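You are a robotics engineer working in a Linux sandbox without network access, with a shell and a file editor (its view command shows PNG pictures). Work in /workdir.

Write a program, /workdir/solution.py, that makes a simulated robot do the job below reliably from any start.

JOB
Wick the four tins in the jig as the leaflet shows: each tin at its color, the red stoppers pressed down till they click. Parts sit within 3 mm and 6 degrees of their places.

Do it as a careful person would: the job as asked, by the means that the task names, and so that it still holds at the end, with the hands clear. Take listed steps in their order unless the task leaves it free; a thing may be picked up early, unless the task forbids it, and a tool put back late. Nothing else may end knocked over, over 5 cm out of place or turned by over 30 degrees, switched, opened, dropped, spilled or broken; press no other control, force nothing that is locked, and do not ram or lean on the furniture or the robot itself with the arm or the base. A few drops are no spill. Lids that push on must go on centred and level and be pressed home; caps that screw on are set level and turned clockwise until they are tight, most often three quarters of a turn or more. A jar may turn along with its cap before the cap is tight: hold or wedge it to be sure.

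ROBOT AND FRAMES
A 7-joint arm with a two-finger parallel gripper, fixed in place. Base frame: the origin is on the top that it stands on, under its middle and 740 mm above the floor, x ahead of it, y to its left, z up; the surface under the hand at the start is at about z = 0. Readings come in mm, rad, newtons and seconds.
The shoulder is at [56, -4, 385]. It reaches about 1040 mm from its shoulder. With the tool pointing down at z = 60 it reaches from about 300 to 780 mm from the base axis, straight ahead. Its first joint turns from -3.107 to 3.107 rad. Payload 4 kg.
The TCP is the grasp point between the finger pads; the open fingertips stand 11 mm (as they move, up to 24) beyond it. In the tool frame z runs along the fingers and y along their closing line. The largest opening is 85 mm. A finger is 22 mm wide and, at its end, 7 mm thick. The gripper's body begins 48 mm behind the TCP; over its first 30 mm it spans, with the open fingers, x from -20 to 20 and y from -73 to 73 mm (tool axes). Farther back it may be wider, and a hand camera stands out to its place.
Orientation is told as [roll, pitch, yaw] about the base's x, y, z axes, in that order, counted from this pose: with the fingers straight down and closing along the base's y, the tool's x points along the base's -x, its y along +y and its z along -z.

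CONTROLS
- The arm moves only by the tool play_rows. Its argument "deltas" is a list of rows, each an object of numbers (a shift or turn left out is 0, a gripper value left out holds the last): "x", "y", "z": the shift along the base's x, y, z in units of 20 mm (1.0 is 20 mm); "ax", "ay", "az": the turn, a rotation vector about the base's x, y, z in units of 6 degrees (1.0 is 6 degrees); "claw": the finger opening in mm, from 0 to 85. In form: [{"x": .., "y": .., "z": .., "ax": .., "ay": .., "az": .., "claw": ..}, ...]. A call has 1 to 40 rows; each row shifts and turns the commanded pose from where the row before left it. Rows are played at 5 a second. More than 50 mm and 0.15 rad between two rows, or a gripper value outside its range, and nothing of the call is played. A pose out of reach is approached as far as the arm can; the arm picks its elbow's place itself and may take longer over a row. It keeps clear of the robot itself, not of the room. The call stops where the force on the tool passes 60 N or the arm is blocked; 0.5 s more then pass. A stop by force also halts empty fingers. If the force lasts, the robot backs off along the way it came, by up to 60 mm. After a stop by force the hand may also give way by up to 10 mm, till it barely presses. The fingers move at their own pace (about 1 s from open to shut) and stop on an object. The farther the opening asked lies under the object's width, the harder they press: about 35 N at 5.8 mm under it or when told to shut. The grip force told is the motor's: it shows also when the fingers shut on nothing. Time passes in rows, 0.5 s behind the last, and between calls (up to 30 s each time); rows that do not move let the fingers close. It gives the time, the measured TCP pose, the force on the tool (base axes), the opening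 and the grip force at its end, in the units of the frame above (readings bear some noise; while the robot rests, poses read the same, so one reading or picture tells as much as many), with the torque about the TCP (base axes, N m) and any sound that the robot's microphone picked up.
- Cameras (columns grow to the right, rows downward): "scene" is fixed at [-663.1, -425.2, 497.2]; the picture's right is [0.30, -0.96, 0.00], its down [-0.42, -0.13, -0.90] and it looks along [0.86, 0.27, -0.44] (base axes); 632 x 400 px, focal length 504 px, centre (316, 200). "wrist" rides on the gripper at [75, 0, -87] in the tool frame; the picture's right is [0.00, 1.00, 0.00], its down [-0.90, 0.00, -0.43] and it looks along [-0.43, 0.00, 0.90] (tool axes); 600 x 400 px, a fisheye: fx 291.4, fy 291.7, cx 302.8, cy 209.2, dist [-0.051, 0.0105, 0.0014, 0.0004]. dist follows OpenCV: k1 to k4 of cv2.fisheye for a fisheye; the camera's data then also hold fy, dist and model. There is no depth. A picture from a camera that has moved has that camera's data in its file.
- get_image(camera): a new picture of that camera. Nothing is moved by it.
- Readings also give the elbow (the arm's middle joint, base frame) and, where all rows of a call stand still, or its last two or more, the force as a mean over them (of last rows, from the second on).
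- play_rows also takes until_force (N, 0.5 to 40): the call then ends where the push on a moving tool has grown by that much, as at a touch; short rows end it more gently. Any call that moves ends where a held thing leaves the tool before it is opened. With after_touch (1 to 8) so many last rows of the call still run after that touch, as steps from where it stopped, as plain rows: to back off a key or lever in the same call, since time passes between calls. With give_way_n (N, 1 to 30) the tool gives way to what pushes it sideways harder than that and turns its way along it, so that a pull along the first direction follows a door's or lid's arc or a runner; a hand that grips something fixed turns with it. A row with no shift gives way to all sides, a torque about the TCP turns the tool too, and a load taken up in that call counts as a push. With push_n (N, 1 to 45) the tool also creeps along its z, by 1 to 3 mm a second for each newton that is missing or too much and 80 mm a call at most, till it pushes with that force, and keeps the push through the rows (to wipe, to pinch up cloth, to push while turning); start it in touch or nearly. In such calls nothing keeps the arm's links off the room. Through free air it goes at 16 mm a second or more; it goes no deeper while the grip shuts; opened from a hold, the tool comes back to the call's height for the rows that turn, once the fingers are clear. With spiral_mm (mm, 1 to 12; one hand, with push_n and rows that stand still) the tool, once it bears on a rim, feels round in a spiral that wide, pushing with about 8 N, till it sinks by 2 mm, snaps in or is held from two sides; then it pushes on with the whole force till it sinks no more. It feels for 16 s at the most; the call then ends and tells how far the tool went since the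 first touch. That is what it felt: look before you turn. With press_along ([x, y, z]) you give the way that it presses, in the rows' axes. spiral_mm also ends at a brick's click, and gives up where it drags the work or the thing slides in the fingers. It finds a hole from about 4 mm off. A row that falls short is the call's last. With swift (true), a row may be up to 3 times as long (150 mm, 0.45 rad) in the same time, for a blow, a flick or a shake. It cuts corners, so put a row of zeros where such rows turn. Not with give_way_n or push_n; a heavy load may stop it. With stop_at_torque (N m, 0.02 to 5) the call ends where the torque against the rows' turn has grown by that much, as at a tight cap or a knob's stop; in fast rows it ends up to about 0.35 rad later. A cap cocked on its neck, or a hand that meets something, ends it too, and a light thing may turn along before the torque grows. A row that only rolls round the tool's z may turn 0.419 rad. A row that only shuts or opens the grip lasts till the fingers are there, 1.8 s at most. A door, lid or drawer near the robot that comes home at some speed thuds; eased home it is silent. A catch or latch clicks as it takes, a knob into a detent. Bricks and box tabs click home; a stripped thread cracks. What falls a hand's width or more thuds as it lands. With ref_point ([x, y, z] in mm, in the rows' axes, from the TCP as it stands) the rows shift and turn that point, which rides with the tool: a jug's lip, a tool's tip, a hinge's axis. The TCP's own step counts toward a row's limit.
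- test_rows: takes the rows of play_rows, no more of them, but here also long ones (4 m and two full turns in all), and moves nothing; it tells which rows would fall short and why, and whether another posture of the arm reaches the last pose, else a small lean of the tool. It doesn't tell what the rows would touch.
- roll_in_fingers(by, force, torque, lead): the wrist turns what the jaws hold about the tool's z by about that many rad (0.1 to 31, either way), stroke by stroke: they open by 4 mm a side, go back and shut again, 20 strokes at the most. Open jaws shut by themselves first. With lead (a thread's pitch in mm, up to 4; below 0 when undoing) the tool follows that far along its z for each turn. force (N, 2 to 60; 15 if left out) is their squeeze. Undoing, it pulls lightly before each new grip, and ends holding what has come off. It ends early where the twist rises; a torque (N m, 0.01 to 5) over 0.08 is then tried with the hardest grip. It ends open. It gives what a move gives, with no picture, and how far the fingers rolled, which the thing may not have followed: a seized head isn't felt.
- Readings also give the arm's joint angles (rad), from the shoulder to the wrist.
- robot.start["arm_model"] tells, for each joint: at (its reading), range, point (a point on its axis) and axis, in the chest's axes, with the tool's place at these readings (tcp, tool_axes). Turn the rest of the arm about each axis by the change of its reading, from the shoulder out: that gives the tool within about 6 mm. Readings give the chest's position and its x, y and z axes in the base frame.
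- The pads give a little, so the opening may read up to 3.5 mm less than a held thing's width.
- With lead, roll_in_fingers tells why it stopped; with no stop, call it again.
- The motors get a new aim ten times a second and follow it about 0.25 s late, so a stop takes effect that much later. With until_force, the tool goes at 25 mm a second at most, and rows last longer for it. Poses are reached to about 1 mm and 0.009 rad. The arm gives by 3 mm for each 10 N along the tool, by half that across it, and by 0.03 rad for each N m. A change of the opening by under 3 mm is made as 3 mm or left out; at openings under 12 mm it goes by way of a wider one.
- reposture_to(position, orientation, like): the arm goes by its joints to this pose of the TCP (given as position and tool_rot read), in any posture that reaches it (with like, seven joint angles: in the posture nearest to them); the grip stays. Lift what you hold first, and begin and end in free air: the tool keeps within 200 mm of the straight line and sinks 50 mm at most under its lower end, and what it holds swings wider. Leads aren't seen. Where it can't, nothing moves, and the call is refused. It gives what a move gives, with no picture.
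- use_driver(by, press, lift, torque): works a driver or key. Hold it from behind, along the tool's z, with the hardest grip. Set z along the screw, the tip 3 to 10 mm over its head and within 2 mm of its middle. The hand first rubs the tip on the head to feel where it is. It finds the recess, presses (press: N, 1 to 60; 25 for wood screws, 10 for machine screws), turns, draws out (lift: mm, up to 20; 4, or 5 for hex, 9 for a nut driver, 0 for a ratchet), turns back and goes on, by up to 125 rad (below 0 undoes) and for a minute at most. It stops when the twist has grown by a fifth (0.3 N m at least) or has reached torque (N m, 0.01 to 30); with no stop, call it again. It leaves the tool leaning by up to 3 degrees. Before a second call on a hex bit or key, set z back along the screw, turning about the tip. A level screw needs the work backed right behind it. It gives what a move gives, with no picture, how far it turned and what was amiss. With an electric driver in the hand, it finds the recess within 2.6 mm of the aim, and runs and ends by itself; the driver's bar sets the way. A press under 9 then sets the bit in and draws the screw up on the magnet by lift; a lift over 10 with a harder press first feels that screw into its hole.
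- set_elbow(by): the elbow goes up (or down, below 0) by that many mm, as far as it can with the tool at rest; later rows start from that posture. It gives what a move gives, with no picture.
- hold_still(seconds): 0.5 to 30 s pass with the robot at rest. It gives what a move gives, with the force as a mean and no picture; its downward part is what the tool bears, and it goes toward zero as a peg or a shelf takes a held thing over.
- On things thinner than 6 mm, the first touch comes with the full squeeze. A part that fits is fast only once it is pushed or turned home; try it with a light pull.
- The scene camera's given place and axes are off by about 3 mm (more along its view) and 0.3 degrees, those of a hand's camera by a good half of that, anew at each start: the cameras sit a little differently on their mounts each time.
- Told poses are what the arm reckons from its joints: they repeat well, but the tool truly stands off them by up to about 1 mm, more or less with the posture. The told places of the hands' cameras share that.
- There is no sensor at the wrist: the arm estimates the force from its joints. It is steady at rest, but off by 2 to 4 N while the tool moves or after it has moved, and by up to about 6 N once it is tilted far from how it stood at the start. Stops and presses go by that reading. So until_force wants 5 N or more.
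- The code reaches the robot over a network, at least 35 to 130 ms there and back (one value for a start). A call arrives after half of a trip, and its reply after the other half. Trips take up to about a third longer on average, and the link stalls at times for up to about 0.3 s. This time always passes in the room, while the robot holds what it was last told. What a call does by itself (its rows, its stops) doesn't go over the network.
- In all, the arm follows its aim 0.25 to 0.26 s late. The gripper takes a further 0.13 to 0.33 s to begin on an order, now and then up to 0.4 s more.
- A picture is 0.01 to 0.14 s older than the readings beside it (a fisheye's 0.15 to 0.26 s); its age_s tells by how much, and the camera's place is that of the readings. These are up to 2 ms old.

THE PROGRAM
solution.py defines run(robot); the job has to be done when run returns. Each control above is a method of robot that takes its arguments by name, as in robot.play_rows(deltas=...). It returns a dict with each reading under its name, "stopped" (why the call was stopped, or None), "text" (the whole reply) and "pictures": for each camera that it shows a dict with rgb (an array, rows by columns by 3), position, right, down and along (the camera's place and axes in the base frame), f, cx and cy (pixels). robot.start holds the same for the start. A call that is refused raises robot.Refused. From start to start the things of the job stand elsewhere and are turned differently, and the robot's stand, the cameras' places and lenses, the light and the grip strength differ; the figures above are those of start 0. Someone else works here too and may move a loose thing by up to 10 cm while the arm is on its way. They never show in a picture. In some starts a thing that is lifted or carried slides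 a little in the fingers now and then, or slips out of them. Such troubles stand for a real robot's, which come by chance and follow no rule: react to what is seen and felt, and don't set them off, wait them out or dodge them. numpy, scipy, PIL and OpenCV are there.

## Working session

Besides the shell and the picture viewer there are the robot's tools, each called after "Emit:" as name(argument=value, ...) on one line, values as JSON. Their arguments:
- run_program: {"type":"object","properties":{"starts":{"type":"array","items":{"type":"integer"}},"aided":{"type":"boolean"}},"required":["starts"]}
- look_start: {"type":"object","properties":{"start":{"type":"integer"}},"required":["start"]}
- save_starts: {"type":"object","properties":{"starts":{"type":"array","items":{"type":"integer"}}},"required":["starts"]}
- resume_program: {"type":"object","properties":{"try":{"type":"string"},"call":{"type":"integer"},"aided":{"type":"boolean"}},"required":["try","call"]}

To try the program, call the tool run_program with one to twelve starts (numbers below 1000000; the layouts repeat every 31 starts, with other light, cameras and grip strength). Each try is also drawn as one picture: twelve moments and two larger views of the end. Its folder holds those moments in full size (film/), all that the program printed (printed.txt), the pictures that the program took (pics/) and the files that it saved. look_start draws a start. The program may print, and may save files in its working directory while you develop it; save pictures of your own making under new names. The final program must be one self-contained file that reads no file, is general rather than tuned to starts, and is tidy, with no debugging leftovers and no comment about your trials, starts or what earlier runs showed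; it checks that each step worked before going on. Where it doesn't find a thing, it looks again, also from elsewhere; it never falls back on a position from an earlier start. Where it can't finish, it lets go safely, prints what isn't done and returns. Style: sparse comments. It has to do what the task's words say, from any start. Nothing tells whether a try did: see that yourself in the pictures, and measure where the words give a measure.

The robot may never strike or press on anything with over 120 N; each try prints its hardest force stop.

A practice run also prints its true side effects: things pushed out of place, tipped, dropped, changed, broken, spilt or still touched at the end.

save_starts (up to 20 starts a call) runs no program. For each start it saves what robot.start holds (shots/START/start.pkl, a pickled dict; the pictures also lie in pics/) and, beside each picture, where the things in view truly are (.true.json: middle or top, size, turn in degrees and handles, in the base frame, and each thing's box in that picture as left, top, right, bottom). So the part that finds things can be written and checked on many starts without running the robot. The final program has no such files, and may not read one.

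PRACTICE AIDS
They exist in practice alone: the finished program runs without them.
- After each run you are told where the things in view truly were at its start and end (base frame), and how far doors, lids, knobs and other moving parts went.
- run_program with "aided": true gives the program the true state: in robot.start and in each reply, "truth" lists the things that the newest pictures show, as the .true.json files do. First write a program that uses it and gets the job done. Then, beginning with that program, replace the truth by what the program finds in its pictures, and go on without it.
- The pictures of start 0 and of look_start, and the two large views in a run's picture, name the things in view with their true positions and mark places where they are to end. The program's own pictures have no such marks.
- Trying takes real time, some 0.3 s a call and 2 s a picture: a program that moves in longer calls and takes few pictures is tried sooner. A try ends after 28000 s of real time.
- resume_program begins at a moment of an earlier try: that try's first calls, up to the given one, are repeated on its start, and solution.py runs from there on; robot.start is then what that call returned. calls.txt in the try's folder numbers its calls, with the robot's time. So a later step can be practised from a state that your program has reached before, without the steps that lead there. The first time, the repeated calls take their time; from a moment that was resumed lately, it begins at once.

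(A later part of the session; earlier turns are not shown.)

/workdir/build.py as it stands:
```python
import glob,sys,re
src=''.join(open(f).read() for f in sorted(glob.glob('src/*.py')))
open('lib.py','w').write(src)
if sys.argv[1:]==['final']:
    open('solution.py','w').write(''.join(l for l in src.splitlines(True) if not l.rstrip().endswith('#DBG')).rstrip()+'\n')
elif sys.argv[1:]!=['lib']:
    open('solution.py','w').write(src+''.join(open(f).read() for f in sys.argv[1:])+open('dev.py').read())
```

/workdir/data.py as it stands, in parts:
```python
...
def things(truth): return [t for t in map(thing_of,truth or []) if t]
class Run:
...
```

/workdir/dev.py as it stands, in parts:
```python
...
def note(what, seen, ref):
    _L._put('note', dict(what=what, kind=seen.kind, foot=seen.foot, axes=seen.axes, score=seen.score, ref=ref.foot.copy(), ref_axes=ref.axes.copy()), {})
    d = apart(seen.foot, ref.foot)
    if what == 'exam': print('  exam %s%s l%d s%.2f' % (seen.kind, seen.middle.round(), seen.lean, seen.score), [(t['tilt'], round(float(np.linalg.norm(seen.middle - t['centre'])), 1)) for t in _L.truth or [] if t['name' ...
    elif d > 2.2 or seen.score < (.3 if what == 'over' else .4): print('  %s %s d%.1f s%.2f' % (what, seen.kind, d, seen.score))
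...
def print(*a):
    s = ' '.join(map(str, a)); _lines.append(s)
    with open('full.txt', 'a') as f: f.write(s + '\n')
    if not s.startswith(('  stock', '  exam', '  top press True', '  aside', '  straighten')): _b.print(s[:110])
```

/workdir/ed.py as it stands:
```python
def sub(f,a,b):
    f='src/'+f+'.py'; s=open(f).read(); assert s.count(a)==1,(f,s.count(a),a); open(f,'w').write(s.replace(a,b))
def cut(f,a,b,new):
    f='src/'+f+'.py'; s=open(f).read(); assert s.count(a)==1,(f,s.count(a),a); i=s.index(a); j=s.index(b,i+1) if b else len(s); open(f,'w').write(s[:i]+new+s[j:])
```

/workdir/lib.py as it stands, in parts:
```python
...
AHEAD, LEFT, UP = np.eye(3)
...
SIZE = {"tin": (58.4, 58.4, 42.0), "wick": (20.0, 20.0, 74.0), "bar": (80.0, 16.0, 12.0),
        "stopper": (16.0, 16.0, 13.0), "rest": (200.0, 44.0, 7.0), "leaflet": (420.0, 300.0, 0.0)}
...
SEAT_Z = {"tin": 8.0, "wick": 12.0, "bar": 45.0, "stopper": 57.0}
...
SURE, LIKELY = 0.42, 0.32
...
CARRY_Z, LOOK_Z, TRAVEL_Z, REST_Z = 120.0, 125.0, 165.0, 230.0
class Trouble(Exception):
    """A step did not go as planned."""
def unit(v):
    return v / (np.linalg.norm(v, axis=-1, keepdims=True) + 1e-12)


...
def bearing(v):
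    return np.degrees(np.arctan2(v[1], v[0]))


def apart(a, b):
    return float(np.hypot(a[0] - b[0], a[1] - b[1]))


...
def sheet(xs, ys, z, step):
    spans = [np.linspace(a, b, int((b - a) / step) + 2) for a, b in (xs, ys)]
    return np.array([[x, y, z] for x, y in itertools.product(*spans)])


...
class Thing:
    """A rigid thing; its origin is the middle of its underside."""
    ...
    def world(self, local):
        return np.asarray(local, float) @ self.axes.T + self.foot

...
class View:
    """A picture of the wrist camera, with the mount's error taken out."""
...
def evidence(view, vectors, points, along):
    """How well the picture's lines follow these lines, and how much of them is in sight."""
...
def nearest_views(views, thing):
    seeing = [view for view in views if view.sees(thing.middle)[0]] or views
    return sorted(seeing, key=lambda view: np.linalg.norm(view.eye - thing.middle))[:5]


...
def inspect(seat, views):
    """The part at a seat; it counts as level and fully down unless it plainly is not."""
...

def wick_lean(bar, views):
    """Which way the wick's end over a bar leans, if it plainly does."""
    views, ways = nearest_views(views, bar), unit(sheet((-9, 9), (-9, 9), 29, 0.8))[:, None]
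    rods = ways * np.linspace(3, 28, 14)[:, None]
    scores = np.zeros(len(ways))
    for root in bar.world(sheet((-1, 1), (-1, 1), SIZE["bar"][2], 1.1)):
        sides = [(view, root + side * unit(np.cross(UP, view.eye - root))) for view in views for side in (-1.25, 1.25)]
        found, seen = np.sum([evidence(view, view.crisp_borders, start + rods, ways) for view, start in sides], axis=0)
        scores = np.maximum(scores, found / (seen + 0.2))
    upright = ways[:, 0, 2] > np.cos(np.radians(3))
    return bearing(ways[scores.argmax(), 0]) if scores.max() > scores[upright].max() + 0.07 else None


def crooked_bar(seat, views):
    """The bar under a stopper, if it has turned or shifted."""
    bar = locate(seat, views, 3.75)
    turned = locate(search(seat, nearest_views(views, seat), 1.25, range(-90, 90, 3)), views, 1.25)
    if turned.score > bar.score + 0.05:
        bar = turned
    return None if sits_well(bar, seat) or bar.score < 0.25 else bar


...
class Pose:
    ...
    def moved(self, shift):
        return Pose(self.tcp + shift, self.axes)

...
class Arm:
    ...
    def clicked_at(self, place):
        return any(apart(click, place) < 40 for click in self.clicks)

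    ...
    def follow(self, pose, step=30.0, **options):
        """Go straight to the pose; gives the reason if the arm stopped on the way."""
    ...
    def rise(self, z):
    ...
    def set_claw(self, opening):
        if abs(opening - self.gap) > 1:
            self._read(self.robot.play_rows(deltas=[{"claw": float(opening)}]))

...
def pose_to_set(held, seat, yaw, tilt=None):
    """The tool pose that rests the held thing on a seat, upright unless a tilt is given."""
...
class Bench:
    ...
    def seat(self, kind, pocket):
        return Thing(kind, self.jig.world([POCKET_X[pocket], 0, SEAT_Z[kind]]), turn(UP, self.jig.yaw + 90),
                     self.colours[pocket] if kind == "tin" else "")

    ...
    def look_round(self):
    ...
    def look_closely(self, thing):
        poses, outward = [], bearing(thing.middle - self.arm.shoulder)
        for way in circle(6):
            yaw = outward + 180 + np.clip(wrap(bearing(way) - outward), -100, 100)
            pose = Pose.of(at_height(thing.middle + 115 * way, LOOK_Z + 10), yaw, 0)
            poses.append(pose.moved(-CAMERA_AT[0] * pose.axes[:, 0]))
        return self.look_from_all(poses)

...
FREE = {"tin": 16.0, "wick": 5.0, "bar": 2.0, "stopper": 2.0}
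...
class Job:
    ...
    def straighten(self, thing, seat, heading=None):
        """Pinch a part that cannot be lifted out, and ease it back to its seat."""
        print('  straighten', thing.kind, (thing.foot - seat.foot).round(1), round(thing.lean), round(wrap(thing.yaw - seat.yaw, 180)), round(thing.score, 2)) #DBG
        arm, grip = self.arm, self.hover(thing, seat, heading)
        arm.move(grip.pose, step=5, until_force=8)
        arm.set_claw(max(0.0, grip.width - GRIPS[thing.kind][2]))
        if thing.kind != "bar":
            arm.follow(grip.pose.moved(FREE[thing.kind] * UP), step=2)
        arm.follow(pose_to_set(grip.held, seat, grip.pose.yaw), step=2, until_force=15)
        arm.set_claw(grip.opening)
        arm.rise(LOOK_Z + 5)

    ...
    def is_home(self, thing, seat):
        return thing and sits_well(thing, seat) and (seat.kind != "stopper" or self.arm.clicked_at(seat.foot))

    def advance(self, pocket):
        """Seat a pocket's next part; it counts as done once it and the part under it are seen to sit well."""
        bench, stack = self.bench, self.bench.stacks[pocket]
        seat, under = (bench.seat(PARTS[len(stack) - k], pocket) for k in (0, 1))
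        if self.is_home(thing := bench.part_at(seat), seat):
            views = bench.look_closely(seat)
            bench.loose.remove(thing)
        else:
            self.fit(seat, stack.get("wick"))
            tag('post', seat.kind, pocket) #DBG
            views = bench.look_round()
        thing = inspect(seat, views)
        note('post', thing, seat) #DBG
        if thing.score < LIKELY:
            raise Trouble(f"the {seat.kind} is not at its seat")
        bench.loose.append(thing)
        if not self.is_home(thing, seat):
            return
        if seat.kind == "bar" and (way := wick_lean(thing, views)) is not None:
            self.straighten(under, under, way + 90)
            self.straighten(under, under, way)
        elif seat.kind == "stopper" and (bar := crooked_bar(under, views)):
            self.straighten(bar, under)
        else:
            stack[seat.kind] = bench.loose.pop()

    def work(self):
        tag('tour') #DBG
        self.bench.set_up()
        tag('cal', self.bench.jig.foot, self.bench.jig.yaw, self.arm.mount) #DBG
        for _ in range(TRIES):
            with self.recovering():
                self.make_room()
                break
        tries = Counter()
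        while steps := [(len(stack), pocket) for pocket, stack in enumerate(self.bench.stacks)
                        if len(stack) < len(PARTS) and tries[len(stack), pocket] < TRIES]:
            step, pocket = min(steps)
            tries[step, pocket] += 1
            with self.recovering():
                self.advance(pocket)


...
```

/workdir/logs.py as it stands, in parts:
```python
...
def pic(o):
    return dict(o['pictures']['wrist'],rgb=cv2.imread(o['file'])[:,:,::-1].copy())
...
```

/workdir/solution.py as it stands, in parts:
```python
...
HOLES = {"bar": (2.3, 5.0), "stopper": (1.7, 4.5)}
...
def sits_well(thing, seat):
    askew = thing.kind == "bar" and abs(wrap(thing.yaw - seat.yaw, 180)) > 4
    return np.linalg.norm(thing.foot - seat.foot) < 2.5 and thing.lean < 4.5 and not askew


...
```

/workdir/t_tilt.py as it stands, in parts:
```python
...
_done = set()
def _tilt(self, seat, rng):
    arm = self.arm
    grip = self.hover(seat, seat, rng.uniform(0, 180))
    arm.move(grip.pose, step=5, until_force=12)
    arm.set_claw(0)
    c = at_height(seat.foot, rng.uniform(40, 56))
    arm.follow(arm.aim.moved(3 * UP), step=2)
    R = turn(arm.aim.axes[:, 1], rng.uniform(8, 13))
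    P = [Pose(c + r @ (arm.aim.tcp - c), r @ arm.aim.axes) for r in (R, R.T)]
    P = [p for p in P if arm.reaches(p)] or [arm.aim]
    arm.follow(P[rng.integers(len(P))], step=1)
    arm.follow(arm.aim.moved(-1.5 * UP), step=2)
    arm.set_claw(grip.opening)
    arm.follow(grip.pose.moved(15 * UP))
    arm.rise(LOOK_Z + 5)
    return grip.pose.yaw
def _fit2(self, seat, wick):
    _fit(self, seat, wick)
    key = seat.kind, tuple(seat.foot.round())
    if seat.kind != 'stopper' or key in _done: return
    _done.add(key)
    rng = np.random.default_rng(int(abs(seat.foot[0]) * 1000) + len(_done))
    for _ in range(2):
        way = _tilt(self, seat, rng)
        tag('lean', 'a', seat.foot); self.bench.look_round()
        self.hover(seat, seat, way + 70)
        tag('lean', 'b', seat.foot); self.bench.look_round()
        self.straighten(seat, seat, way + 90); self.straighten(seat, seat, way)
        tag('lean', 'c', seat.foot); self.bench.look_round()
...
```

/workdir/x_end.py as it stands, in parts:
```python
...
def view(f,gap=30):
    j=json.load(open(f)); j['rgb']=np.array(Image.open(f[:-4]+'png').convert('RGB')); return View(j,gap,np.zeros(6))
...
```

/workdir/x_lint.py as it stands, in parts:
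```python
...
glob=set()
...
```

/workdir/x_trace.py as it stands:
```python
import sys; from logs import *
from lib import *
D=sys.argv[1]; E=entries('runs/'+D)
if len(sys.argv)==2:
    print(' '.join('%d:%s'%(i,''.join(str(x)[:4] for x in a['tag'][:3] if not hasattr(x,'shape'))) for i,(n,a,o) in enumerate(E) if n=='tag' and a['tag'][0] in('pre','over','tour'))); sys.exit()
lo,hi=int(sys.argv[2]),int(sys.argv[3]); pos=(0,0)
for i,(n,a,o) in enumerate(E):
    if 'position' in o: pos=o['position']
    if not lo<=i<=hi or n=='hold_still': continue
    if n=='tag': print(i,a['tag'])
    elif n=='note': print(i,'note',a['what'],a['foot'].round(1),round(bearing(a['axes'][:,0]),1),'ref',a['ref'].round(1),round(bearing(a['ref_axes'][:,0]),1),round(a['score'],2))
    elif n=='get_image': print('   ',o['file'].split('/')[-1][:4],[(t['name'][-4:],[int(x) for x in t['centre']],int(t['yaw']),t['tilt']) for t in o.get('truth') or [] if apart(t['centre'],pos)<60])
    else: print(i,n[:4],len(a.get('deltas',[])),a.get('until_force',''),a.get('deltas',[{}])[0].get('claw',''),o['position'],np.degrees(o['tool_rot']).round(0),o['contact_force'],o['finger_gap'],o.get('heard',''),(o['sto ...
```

```bash
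cd /workdir && grep -h "stock" runs/036_start13013/full.txt runs/036_start15015/full.txt | cut -c1-120; python3 x_trace.py 036_start13013 865 888 | cut -c1-170
```

```text
  stock 16 / 16 min 0.42
  stock 13 / 13 min 0.47 tin[363. 595.  21.] l0
  stock 16 / 16 min 0.37
  stock 13 / 13 min 0.41 tin[401. 414.  21.] l0
865 play 1   [282.4, 315.6, 125.1] [   0.    0. -105.] [-0.6, 1.5, -1.0] 29.1  
866 play 9 8  [282.7, 316.0, 84.8] [   0.    0. -105.] [0.7, 0.1, 1.7] 29.1  
867 play 1  0.0 [282.6, 316.0, 84.8] [   0.    0. -105.] [0.8, 0.1, 1.9] 14.8  
868 play 2   [282.6, 315.9, 87.1] [   0.    0. -105.] [1.2, 0.3, 0.5] 14.8  
869 play 2 15  [282.6, 315.9, 84.8] [   0.    0. -105.] [0.5, 1.0, 1.6] 14.8  
870 play 1  29.0 [282.6, 315.9, 84.7] [   0.    0. -105.] [0.3, 0.9, 1.1] 28.8  
871 play 2   [282.3, 315.5, 130.6] [   0.    0. -105.] [-0.3, 2.5, -0.9] 28.8  
872 play 2   [282.8, 316.3, 165.2] [   0.    0. -105.] [0.3, 1.5, -0.8] 28.8  
873 repo 0   [277.0, 317.7, 164.9] [ -0. -16. -15.] [1.9, -0.2, -1.7] 28.8  
874 play 2   [276.9, 317.0, 125.5] [ -0. -16. -15.] [0.4, 0.2, 0.8] 28.8  
875 play 9 8  [277.7, 317.8, 86.3] [  0. -16. -15.] [1.2, 1.3, 0.3] 28.8  
876 play 1  0.0 [277.7, 317.7, 86.3] [  0. -16. -15.] [1.3, 1.3, 0.5] 14.8  
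877 play 2   [277.5, 317.6, 87.5] [ -0. -16. -15.] [0.3, 1.8, 0.4] 14.8  
878 play 2 15  [277.5, 317.9, 86.1] [  0. -16. -15.] [0.3, 2.6, 1.1] 14.8  
879 play 1  29.0 [277.6, 317.8, 86.1] [  0. -16. -15.] [0.4, 2.6, 0.8] 28.8  
880 play 2   [277.0, 317.8, 131.4] [  0. -16. -15.] [2.7, 0.6, -1.4] 28.8  
881 ('lean', 'c', array([282.94269863, 315.80295304,  57.        ]))
882 play 2   [266.4, 273.6, 130.1] [ -0. -16. -15.] [0.8, 2.4, -0.6] 28.8  
    809_ [('wick', [283, 316, 51], -162, 4), (' bar', [283, 316, 51], -179, 0), (' tin', [283, 315, 29], -128, 0), (' tin', [284, 225, 29], 114, 0), ('wick', [284, 225, 4
885 play 3   [290.1, 361.1, 129.5] [ -0. -16. -15.] [0.9, 1.2, 1.6] 28.8  
    812_ [('wick', [283, 316, 51], -162, 4), (' bar', [283, 316, 51], -179, 0), (' tin', [283, 406, 29], -121, 0), ('wick', [283, 406, 49], -82, 0), (' tin', [283, 315, 2
888 play 2   [277.4, 317.2, 130.5] [ -0. -16. -15.] [1.8, 2.0, -0.4] 28.8  
```

```bash
cd /workdir && cat > p21.py <<'EOF'
from ed import *
cut('e_scan', 'def wick_lean(bar, views):', 'def crooked_bar', '''def wick_lean(top, views):
    """Which way the wick's end over a bar or stopper leans, if it plainly does."""
    height = SIZE[top.kind][2]
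    length = SEAT_Z["wick"] + SIZE["wick"][2] - SEAT_Z[top.kind] - height
    views, ways = nearest_views(views, top), unit(sheet((-9, 9), (-9, 9), 29, 0.8))[:, None]
    rods = ways * np.linspace(2.5, length - 1, 14)[:, None]
    scores = np.zeros(len(ways))
    for root in top.world(sheet((-1, 1), (-1, 1), height, 1.1)):
        sides = [(view, root + side * unit(np.cross(UP, view.eye - root))) for view in views for side in (-1.25, 1.25)]
        found, seen = np.sum([evidence(view, view.crisp_borders, start + rods, ways) for view, start in sides], axis=0)
        scores = np.maximum(scores, found / (seen + 0.2))
    lead = scores.max() - scores[ways[:, 0, 2] > np.cos(np.radians(3))].max()
    wick_lean.lead = lead #DBG
    return bearing(ways[scores.argmax(), 0]) if lead > 0.0024 * length or top.lean > 4.5 else None


''')
cut('j_job', '        if thing.kind != "bar":\n            arm.follow(grip.pose.moved', '        arm.set_claw(grip.opening)\n        arm.rise(LOOK_Z + 5)', '''        goal = pose_to_set(grip.held, seat, grip.pose.yaw)
        arm.follow(goal.moved(FREE[thing.kind] * UP * (thing.kind != "bar")), step=2, until_force=15)
        arm.follow(goal.moved(-2.5 * UP), step=2, until_force=6)
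''')
cut('j_job', '            views = bench.look_round()\n        thing = inspect', '    def work(self):', '''            views = bench.look_closely(seat) if seat.kind == "stopper" else bench.look_round()
        thing = inspect(seat, views)
        note('post', thing, seat) #DBG
        if thing.score < LIKELY:
            raise Trouble(f"the {seat.kind} is not at its seat")
        bench.loose.append(thing)
        home, clicked = self.is_home(thing, seat), seat.kind == "stopper" and self.arm.clicked_at(seat.foot)
        if (clicked or (home and seat.kind == "bar")) and (way := wick_lean(thing, views)) is not None:
            thing.foot, thing.axes, handle = seat.foot, seat.axes, seat if clicked else under
            for heading in (way + 90, way):
                self.straighten(handle, handle, heading)
        elif home and clicked and (bar := crooked_bar(under, views)):
            self.straighten(bar, under)
        elif home:
            stack[seat.kind] = bench.loose.pop()

''')
EOF
python3 p21.py && python3 build.py final && python3 x_lint.py; python3 - <<'EOF'
s=open('t_tilt.py').read()
s=s[:s.index("    for _ in range(2):")]+"    _tilt(self, seat, rng)\nJob.fit = _fit2\n"
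open('t_tilt.py','w').write(s.replace('rng.uniform(8, 13)','rng.uniform(7, 11)'))
EOF
python3 build.py t_tilt.py; cat > x_tilt3.py <<'EOF'
from data import *; import sys
rows=[]
for D in sorted(sum((glob.glob('runs/%s*'%p) for p in sys.argv[1:]),[])):
    R=Run(D.split('/')[1]); G=[]
    for i,(n,k,o) in enumerate(R.E):
        if 'finger_gap' in o: last=o
        if n=='tag': G=[]
        if 'file' in o: G.append((o,last))
        if n=='note':
            if k['what']=='post' and k['kind']=='stopper':
                V=[View(pic(o),l['finger_gap'],R.mount) for o,l in G[-6:]]; top=Thing('stopper',k['foot'],k['axes'])
                T=[t for o,l in G[-6:] for t in things(o['truth']) if t.kind=='stopper' and apart(t.foot,top.foot)<20]
                wick_lean(top,V)
                if T: rows.append((T[0].t['tilt'],len(V),round(float(wick_lean.lead),2),round(top.lean),k['score'],apart(top.middle,T[0].foot),apart(T[0].foot,k['ref'])))
            G=[]
print(sorted(Counter(r[1:4] for r in rows if r[0]<3).items())); print(*sorted(r[:4] for r in rows if r[0]>=3))
print(np.percentile([r[4:] for r in rows if r[0]<3],[0,50,90,100],axis=0).round(2).T, min(r[4] for r in rows))
EOF
```

```text
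unused ['run'] ['run', '__call__']
undefined set()
long [] lines 1725 comments 14 docstrings 53
```

Emit:
run_program(starts=[21021,22022,23023,24024], aided=true)

```text
start 21021: the program ran to its end; ended at 1366 s after 984 calls; force stops 0; side effects: none; picture: runs/037_start21021/film.png
truly, at the start (base frame, mm): teal tin middle [658.0, 156.0, 21.0], turned 122.0 degrees; waxed wick middle [598.0, 109.0, 37.0], turned -129.0 degrees; wick bar middle [226.0, 32.0, 6.0], turned -106.0 degrees; pink tin middle [722.0, 346.0, 21.0], turned -135.0 degrees; waxed wick middle [572.0, 1.0, 37.0], turned 121.0 degrees; wick bar middle [272.0, -253.0, 6.0], turned 91.0 degrees; yellow tin middle [650.0, 294.0, 21.0], turned -46.0 degrees; waxed wick middle [456.0, 47.0, 37.0], turned -108.0 degrees; wick bar middle [197.0, -219.0, 6.0], turned -117.0 degrees; blue tin middle [403.0, 336.0, 21.0], turned 151.0 degrees; waxed wick middle [405.0, -119.0, 37.0], turned 125.0 degrees; wick bar middle [176.0, -63.0, 6.0], turned -138.0 degrees; red wick stopper middle [395.0, -44.0, 7.0], turned -153.0 degrees; red wick stopper middle [312.0, -109.0, 7.0], turned -114.0 degrees; red wick stopper middle [321.0, -184.0, 7.0], turned 146.0 degrees; red wick stopper middle [389.0, -195.0, 7.0], turned -128.0 degrees
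truly, at the end (base frame, mm): teal tin middle [516.0, 185.0, 29.0], turned 137.0 degrees; waxed wick middle [516.0, 185.0, 49.0], turned -112.0 degrees; wick bar middle [452.0, 121.0, 51.0], turned -44.0 degrees; pink tin middle [451.0, 122.0, 29.0], turned -133.0 degrees; waxed wick middle [325.0, -6.0, 49.0], turned 120.0 degrees; wick bar middle [324.0, -6.0, 51.0], turned 135.0 degrees; yellow tin middle [387.0, 58.0, 29.0], turned -63.0 degrees; waxed wick middle [387.0, 58.0, 49.0], turned -86.0 degrees; wick bar middle [387.0, 58.0, 51.0], turned -46.0 degrees; blue tin middle [324.0, -6.0, 29.0], turned 105.0 degrees; wick bar middle [516.0, 185.0, 51.0], turned 135.0 degrees; red wick stopper middle [516.0, 185.0, 64.0], turned -110.0 degrees; red wick stopper middle [325.0, -6.0, 64.0], turned -91.0 degrees; red wick stopper middle [387.0, 58.0, 64.0], turned -151.0 degrees; red wick stopper middle [452.0, 122.0, 64.0], turned -90.0 degrees; wick rest middle [511.0, 19.0, 4.0], turned -135.0 degrees
  at tin d4.0 s0.09
Looking again: the tin is no longer where it was.
  way [6]
  post stopper d4.4 s0.47
  post stopper d3.7 s0.56
  post stopper d2.5 s0.59
  post stopper d3.5 s0.42
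All four tins are wicked.

start 22022: the program ran to its end; ended at 1328 s after 983 calls; force stops 0; side effects: none; picture: runs/037_start22022/film.png
truly, at the start (base frame, mm): teal tin middle [399.0, 507.0, 21.0], turned 94.0 degrees; waxed wick middle [417.0, 394.0, 41.0], turned -87.0 degrees; wick bar middle [527.0, 50.0, 6.0], turned 155.0 degrees; pink tin middle [252.0, 708.0, 21.0], turned -100.0 degrees; waxed wick middle [365.0, 338.0, 37.0], turned 113.0 degrees; wick bar middle [338.0, -57.0, 6.0], turned 14.0 degrees; yellow tin middle [443.0, 630.0, 21.0], turned -91.0 degrees; waxed wick middle [352.0, 262.0, 37.0], turned -176.0 degrees; wick bar middle [174.0, 84.0, 6.0], turned -41.0 degrees; blue tin middle [218.0, 567.0, 21.0], turned 84.0 degrees; waxed wick middle [354.0, 215.0, 37.0], turned -143.0 degrees; wick bar middle [407.0, 154.0, 6.0], turned -30.0 degrees; red wick stopper middle [393.0, 61.0, 7.0], turned 165.0 degrees; red wick stopper middle [294.0, 41.0, 7.0], turned -174.0 degrees; red wick stopper middle [396.0, -1.0, 7.0], turned 129.0 degrees; red wick stopper middle [323.0, 84.0, 7.0], turned -127.0 degrees
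truly, at the end (base frame, mm): teal tin middle [283.0, 446.0, 29.0], turned 101.0 degrees; waxed wick middle [283.0, 265.0, 49.0], turned -81.0 degrees; wick bar middle [283.0, 266.0, 51.0], turned 180.0 degrees; pink tin middle [283.0, 356.0, 29.0], turned -115.0 degrees; waxed wick middle [283.0, 446.0, 49.0], turned 121.0 degrees; wick bar middle [282.0, 176.0, 51.0], turned 0.0 degrees; yellow tin middle [283.0, 265.0, 29.0], turned -169.0 degrees; wick bar middle [282.0, 446.0, 51.0], turned 179.0 degrees; blue tin middle [283.0, 176.0, 29.0], turned 55.0 degrees; waxed wick middle [282.0, 175.0, 49.0], turned -134.0 degrees; wick bar middle [283.0, 357.0, 51.0], turned 1.0 degrees; red wick stopper middle [284.0, 357.0, 64.0], turned -140.0 degrees; red wick stopper middle [283.0, 446.0, 64.0], turned -128.0 degrees; red wick stopper middle [282.0, 175.0, 64.0], turned 176.0 degrees; red wick stopper middle [283.0, 265.0, 64.0], turned -90.0 degrees; wick rest middle [421.0, 319.0, 4.0], turned -87.0 degrees
  at tin d7.2 s0.04
Looking again: the tin is no longer where it was.
  tin dz 3.1 [0. 0.] tilt 19
  post bar d1.6 s0.38
  post stopper d4.3 s0.47
  post stopper d2.5 s0.41
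  post stopper d4.6 s0.44
  post stopper d2.8 s0.54
All four tins are wicked.

start 23023: the program ran to its end; ended at 1304 s after 939 calls; force stops 0; side effects: none; picture: runs/037_start23023/film.png
truly, at the start (base frame, mm): teal tin middle [413.0, 532.0, 21.0], turned 141.0 degrees; waxed wick middle [365.0, 452.0, 37.0], turned 55.0 degrees; wick bar middle [100.0, 248.0, 6.0], turned -7.0 degrees; pink tin middle [328.0, 753.0, 21.0], turned -53.0 degrees; waxed wick middle [448.0, 415.0, 37.0], turned -4.0 degrees; wick bar middle [455.0, -24.0, 6.0], turned 87.0 degrees; yellow tin middle [338.0, 636.0, 21.0], turned -141.0 degrees; waxed wick middle [360.0, 311.0, 37.0], turned -174.0 degrees; wick bar middle [253.0, 39.0, 6.0], turned 117.0 degrees; blue tin middle [145.0, 526.0, 21.0], turned -48.0 degrees; waxed wick middle [455.0, 317.0, 37.0], turned -140.0 degrees; wick bar middle [365.0, 71.0, 6.0], turned -82.0 degrees; red wick stopper middle [360.0, 211.0, 7.0], turned -88.0 degrees; red wick stopper middle [394.0, 158.0, 7.0], turned -68.0 degrees; red wick stopper middle [428.0, 230.0, 7.0], turned -106.0 degrees; red wick stopper middle [449.0, 171.0, 7.0], turned -141.0 degrees
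truly, at the end (base frame, mm): teal tin middle [282.0, 496.0, 29.0], turned 156.0 degrees; waxed wick middle [282.0, 495.0, 49.0], turned 65.0 degrees; wick bar middle [283.0, 495.0, 51.0], turned 1.0 degrees; pink tin middle [282.0, 405.0, 29.0], turned -62.0 degrees; wick bar middle [283.0, 316.0, 51.0], turned -180.0 degrees; yellow tin middle [283.0, 316.0, 29.0], turned -148.0 degrees; waxed wick middle [282.0, 224.0, 49.0], turned 169.0 degrees; wick bar middle [283.0, 405.0, 51.0], turned -180.0 degrees; blue tin middle [283.0, 224.0, 29.0], turned -85.0 degrees; waxed wick middle [283.0, 317.0, 49.0], turned -115.0 degrees; wick bar middle [283.0, 224.0, 51.0], turned 0.0 degrees; red wick stopper middle [282.0, 404.0, 64.0], turned -61.0 degrees; red wick stopper middle [282.0, 224.0, 64.0], turned -62.0 degrees; red wick stopper middle [283.0, 317.0, 64.0], turned -83.0 degrees; red wick stopper middle [282.0, 495.0, 64.0], turned -102.0 degrees; wick rest middle [398.0, 375.0, 4.0], turned -90.0 degrees
  tin dz 4.7 [0. 0.] tilt -15
  tin dz 4.1 [0. 0.] tilt -15
  bar dz -4.5 [0. 0.] tilt 0
  bar dz -2.3 [0. 0.] tilt 0
  post stopper d4.0 s0.46
  post stopper d3.4 s0.42
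  post stopper d2.5 s0.57
All four tins are wicked.

start 24024: the program ran to its end; ended at 1368 s after 1022 calls; force stops 0; side effects: none; picture: runs/037_start24024/film.png
truly, at the start (base frame, mm): teal tin middle [435.0, 538.0, 21.0], turned 104.0 degrees; waxed wick middle [346.0, 543.0, 37.0], turned 31.0 degrees; wick bar middle [254.0, 68.0, 6.0], turned 152.0 degrees; pink tin middle [234.0, 689.0, 21.0], turned 14.0 degrees; waxed wick middle [452.0, 289.0, 37.0], turned 17.0 degrees; wick bar middle [146.0, 75.0, 6.0], turned 42.0 degrees; yellow tin middle [330.0, 684.0, 21.0], turned 73.0 degrees; waxed wick middle [359.0, 288.0, 37.0], turned 39.0 degrees; wick bar middle [481.0, -15.0, 6.0], turned -19.0 degrees; blue tin middle [74.0, 486.0, 21.0], turned -5.0 degrees; waxed wick middle [398.0, 250.0, 41.0], turned -90.0 degrees; wick bar middle [358.0, -4.0, 6.0], turned -149.0 degrees; red wick stopper middle [334.0, 114.0, 7.0], turned -49.0 degrees; red wick stopper middle [375.0, 139.0, 7.0], turned 124.0 degrees; red wick stopper middle [427.0, 171.0, 7.0], turned -149.0 degrees; wick rest middle [398.0, 325.0, 4.0], turned -90.0 degrees
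truly, at the end (base frame, mm): teal tin middle [283.0, 446.0, 29.0], turned 111.0 degrees; waxed wick middle [282.0, 446.0, 49.0], turned 37.0 degrees; wick bar middle [283.0, 355.0, 51.0], turned 179.0 degrees; pink tin middle [283.0, 356.0, 29.0], turned 0.0 degrees; wick bar middle [283.0, 446.0, 51.0], turned 0.0 degrees; yellow tin middle [283.0, 265.0, 29.0], turned 37.0 degrees; waxed wick middle [284.0, 175.0, 49.0], turned 34.0 degrees; wick bar middle [283.0, 175.0, 51.0], turned -1.0 degrees; blue tin middle [283.0, 176.0, 29.0], turned -50.0 degrees; waxed wick middle [283.0, 265.0, 49.0], turned -81.0 degrees; wick bar middle [284.0, 264.0, 51.0], turned -177.0 degrees; red wick stopper middle [284.0, 355.0, 64.0], turned -8.0 degrees; red wick stopper middle [282.0, 446.0, 64.0], turned 166.0 degrees; red wick stopper middle [284.0, 175.0, 64.0], turned -148.0 degrees; red wick stopper middle [283.0, 264.0, 64.0], turned -176.0 degrees; wick rest middle [398.0, 325.0, 4.0], turned -90.0 degrees
  at stopper d5.5 s0.14
Looking again: the stopper is no longer where it was.
  post stopper d3.6 s0.43
  post stopper d2.9 s0.42
All four tins are wicked.
```

```bash
cd /workdir && python3 build.py final && python3 x_tilt3.py 037
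```

```text
[((6, 0.0, 0), 15), ((6, 0.01, 0), 1)]
(6, 6, 0.06, 0) (7, 6, 0.07, 0) (7, 6, 0.08, 0) (8, 6, 0.05, 0) (8, 6, 0.09, 0) (9, 6, 0.05, 0) (9, 6, 0.05, 0) (9, 6, 0.06, 0) (9, 6, 0.1, 0) (10, 6, 0.12, 9) (10, 6, 0.13, 8) (11, 6, 0.05, 9) (11, 6, 0.11, 8) (11, 6, 0.14, 8) (11, 6, 0.16, 9)
[[0.51 0.54 0.56 0.57]
 [0.06 0.76 1.2  1.36]
 [0.58 0.94 2.12 2.67]] 0.4130415492321727
```

```bash
cd /workdir && cat > p22.py <<'EOF'
from ed import *
sub('e_scan', 'lead > 0.0024 * length', 'lead > 0.002 * length')
sub('e_scan', '''    return np.linalg.norm(thing.foot - seat.foot) < 2.5 and''', '''    play = 2.2 if thing.kind in HOLES else 2.5
    return np.linalg.norm(thing.foot - seat.foot) < play and''')
EOF
python3 p22.py && python3 build.py final && python3 x_lint.py && cp solution.py final_038.py && cp -r src src_038
sed -n '/def straighten/,/^def run/p' solution.py | sed -n '1,12p;38,68p'
```

```text
unused ['run'] ['run', '__call__']
undefined set()
long [] lines 1726 comments 14 docstrings 53
    def straighten(self, thing, seat, heading=None):
        """Pinch a part that cannot be lifted out, and ease it back to its seat."""
        arm, grip = self.arm, self.hover(thing, seat, heading)
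        arm.move(grip.pose, step=5, until_force=8)
        arm.set_claw(max(0.0, grip.width - GRIPS[thing.kind][2]))
        goal = pose_to_set(grip.held, seat, grip.pose.yaw)
        arm.follow(goal.moved(FREE[thing.kind] * UP * (thing.kind != "bar")), step=2, until_force=15)
        arm.follow(goal.moved(-2.5 * UP), step=2, until_force=6)
        arm.set_claw(grip.opening)
        arm.rise(LOOK_Z + 5)

    def let_go(self):
    def advance(self, pocket):
        """Seat a pocket's next part; it counts as done once it and the part under it are seen to sit well."""
        bench, stack = self.bench, self.bench.stacks[pocket]
        seat, under = (bench.seat(PARTS[len(stack) - k], pocket) for k in (0, 1))
        if self.is_home(thing := bench.part_at(seat), seat):
            views = bench.look_closely(seat)
            bench.loose.remove(thing)
        else:
            self.fit(seat, stack.get("wick"))
            views = bench.look_closely(seat) if seat.kind == "stopper" else bench.look_round()
        thing = inspect(seat, views)
        if thing.score < LIKELY:
            raise Trouble(f"the {seat.kind} is not at its seat")
        bench.loose.append(thing)
        home, clicked = self.is_home(thing, seat), seat.kind == "stopper" and self.arm.clicked_at(seat.foot)
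        if (clicked or (home and seat.kind == "bar")) and (way := wick_lean(thing, views)) is not None:
            thing.foot, thing.axes, handle = seat.foot, seat.axes, seat if clicked else under
            for heading in (way + 90, way):
                self.straighten(handle, handle, heading)
        elif home and clicked and (bar := crooked_bar(under, views)):
            self.straighten(bar, under)
        elif home:
            stack[seat.kind] = bench.loose.pop()

    def work(self):
        self.bench.set_up()
        for _ in range(TRIES):
            with self.recovering():
                self.make_room()
                break
        tries = Counter()
```

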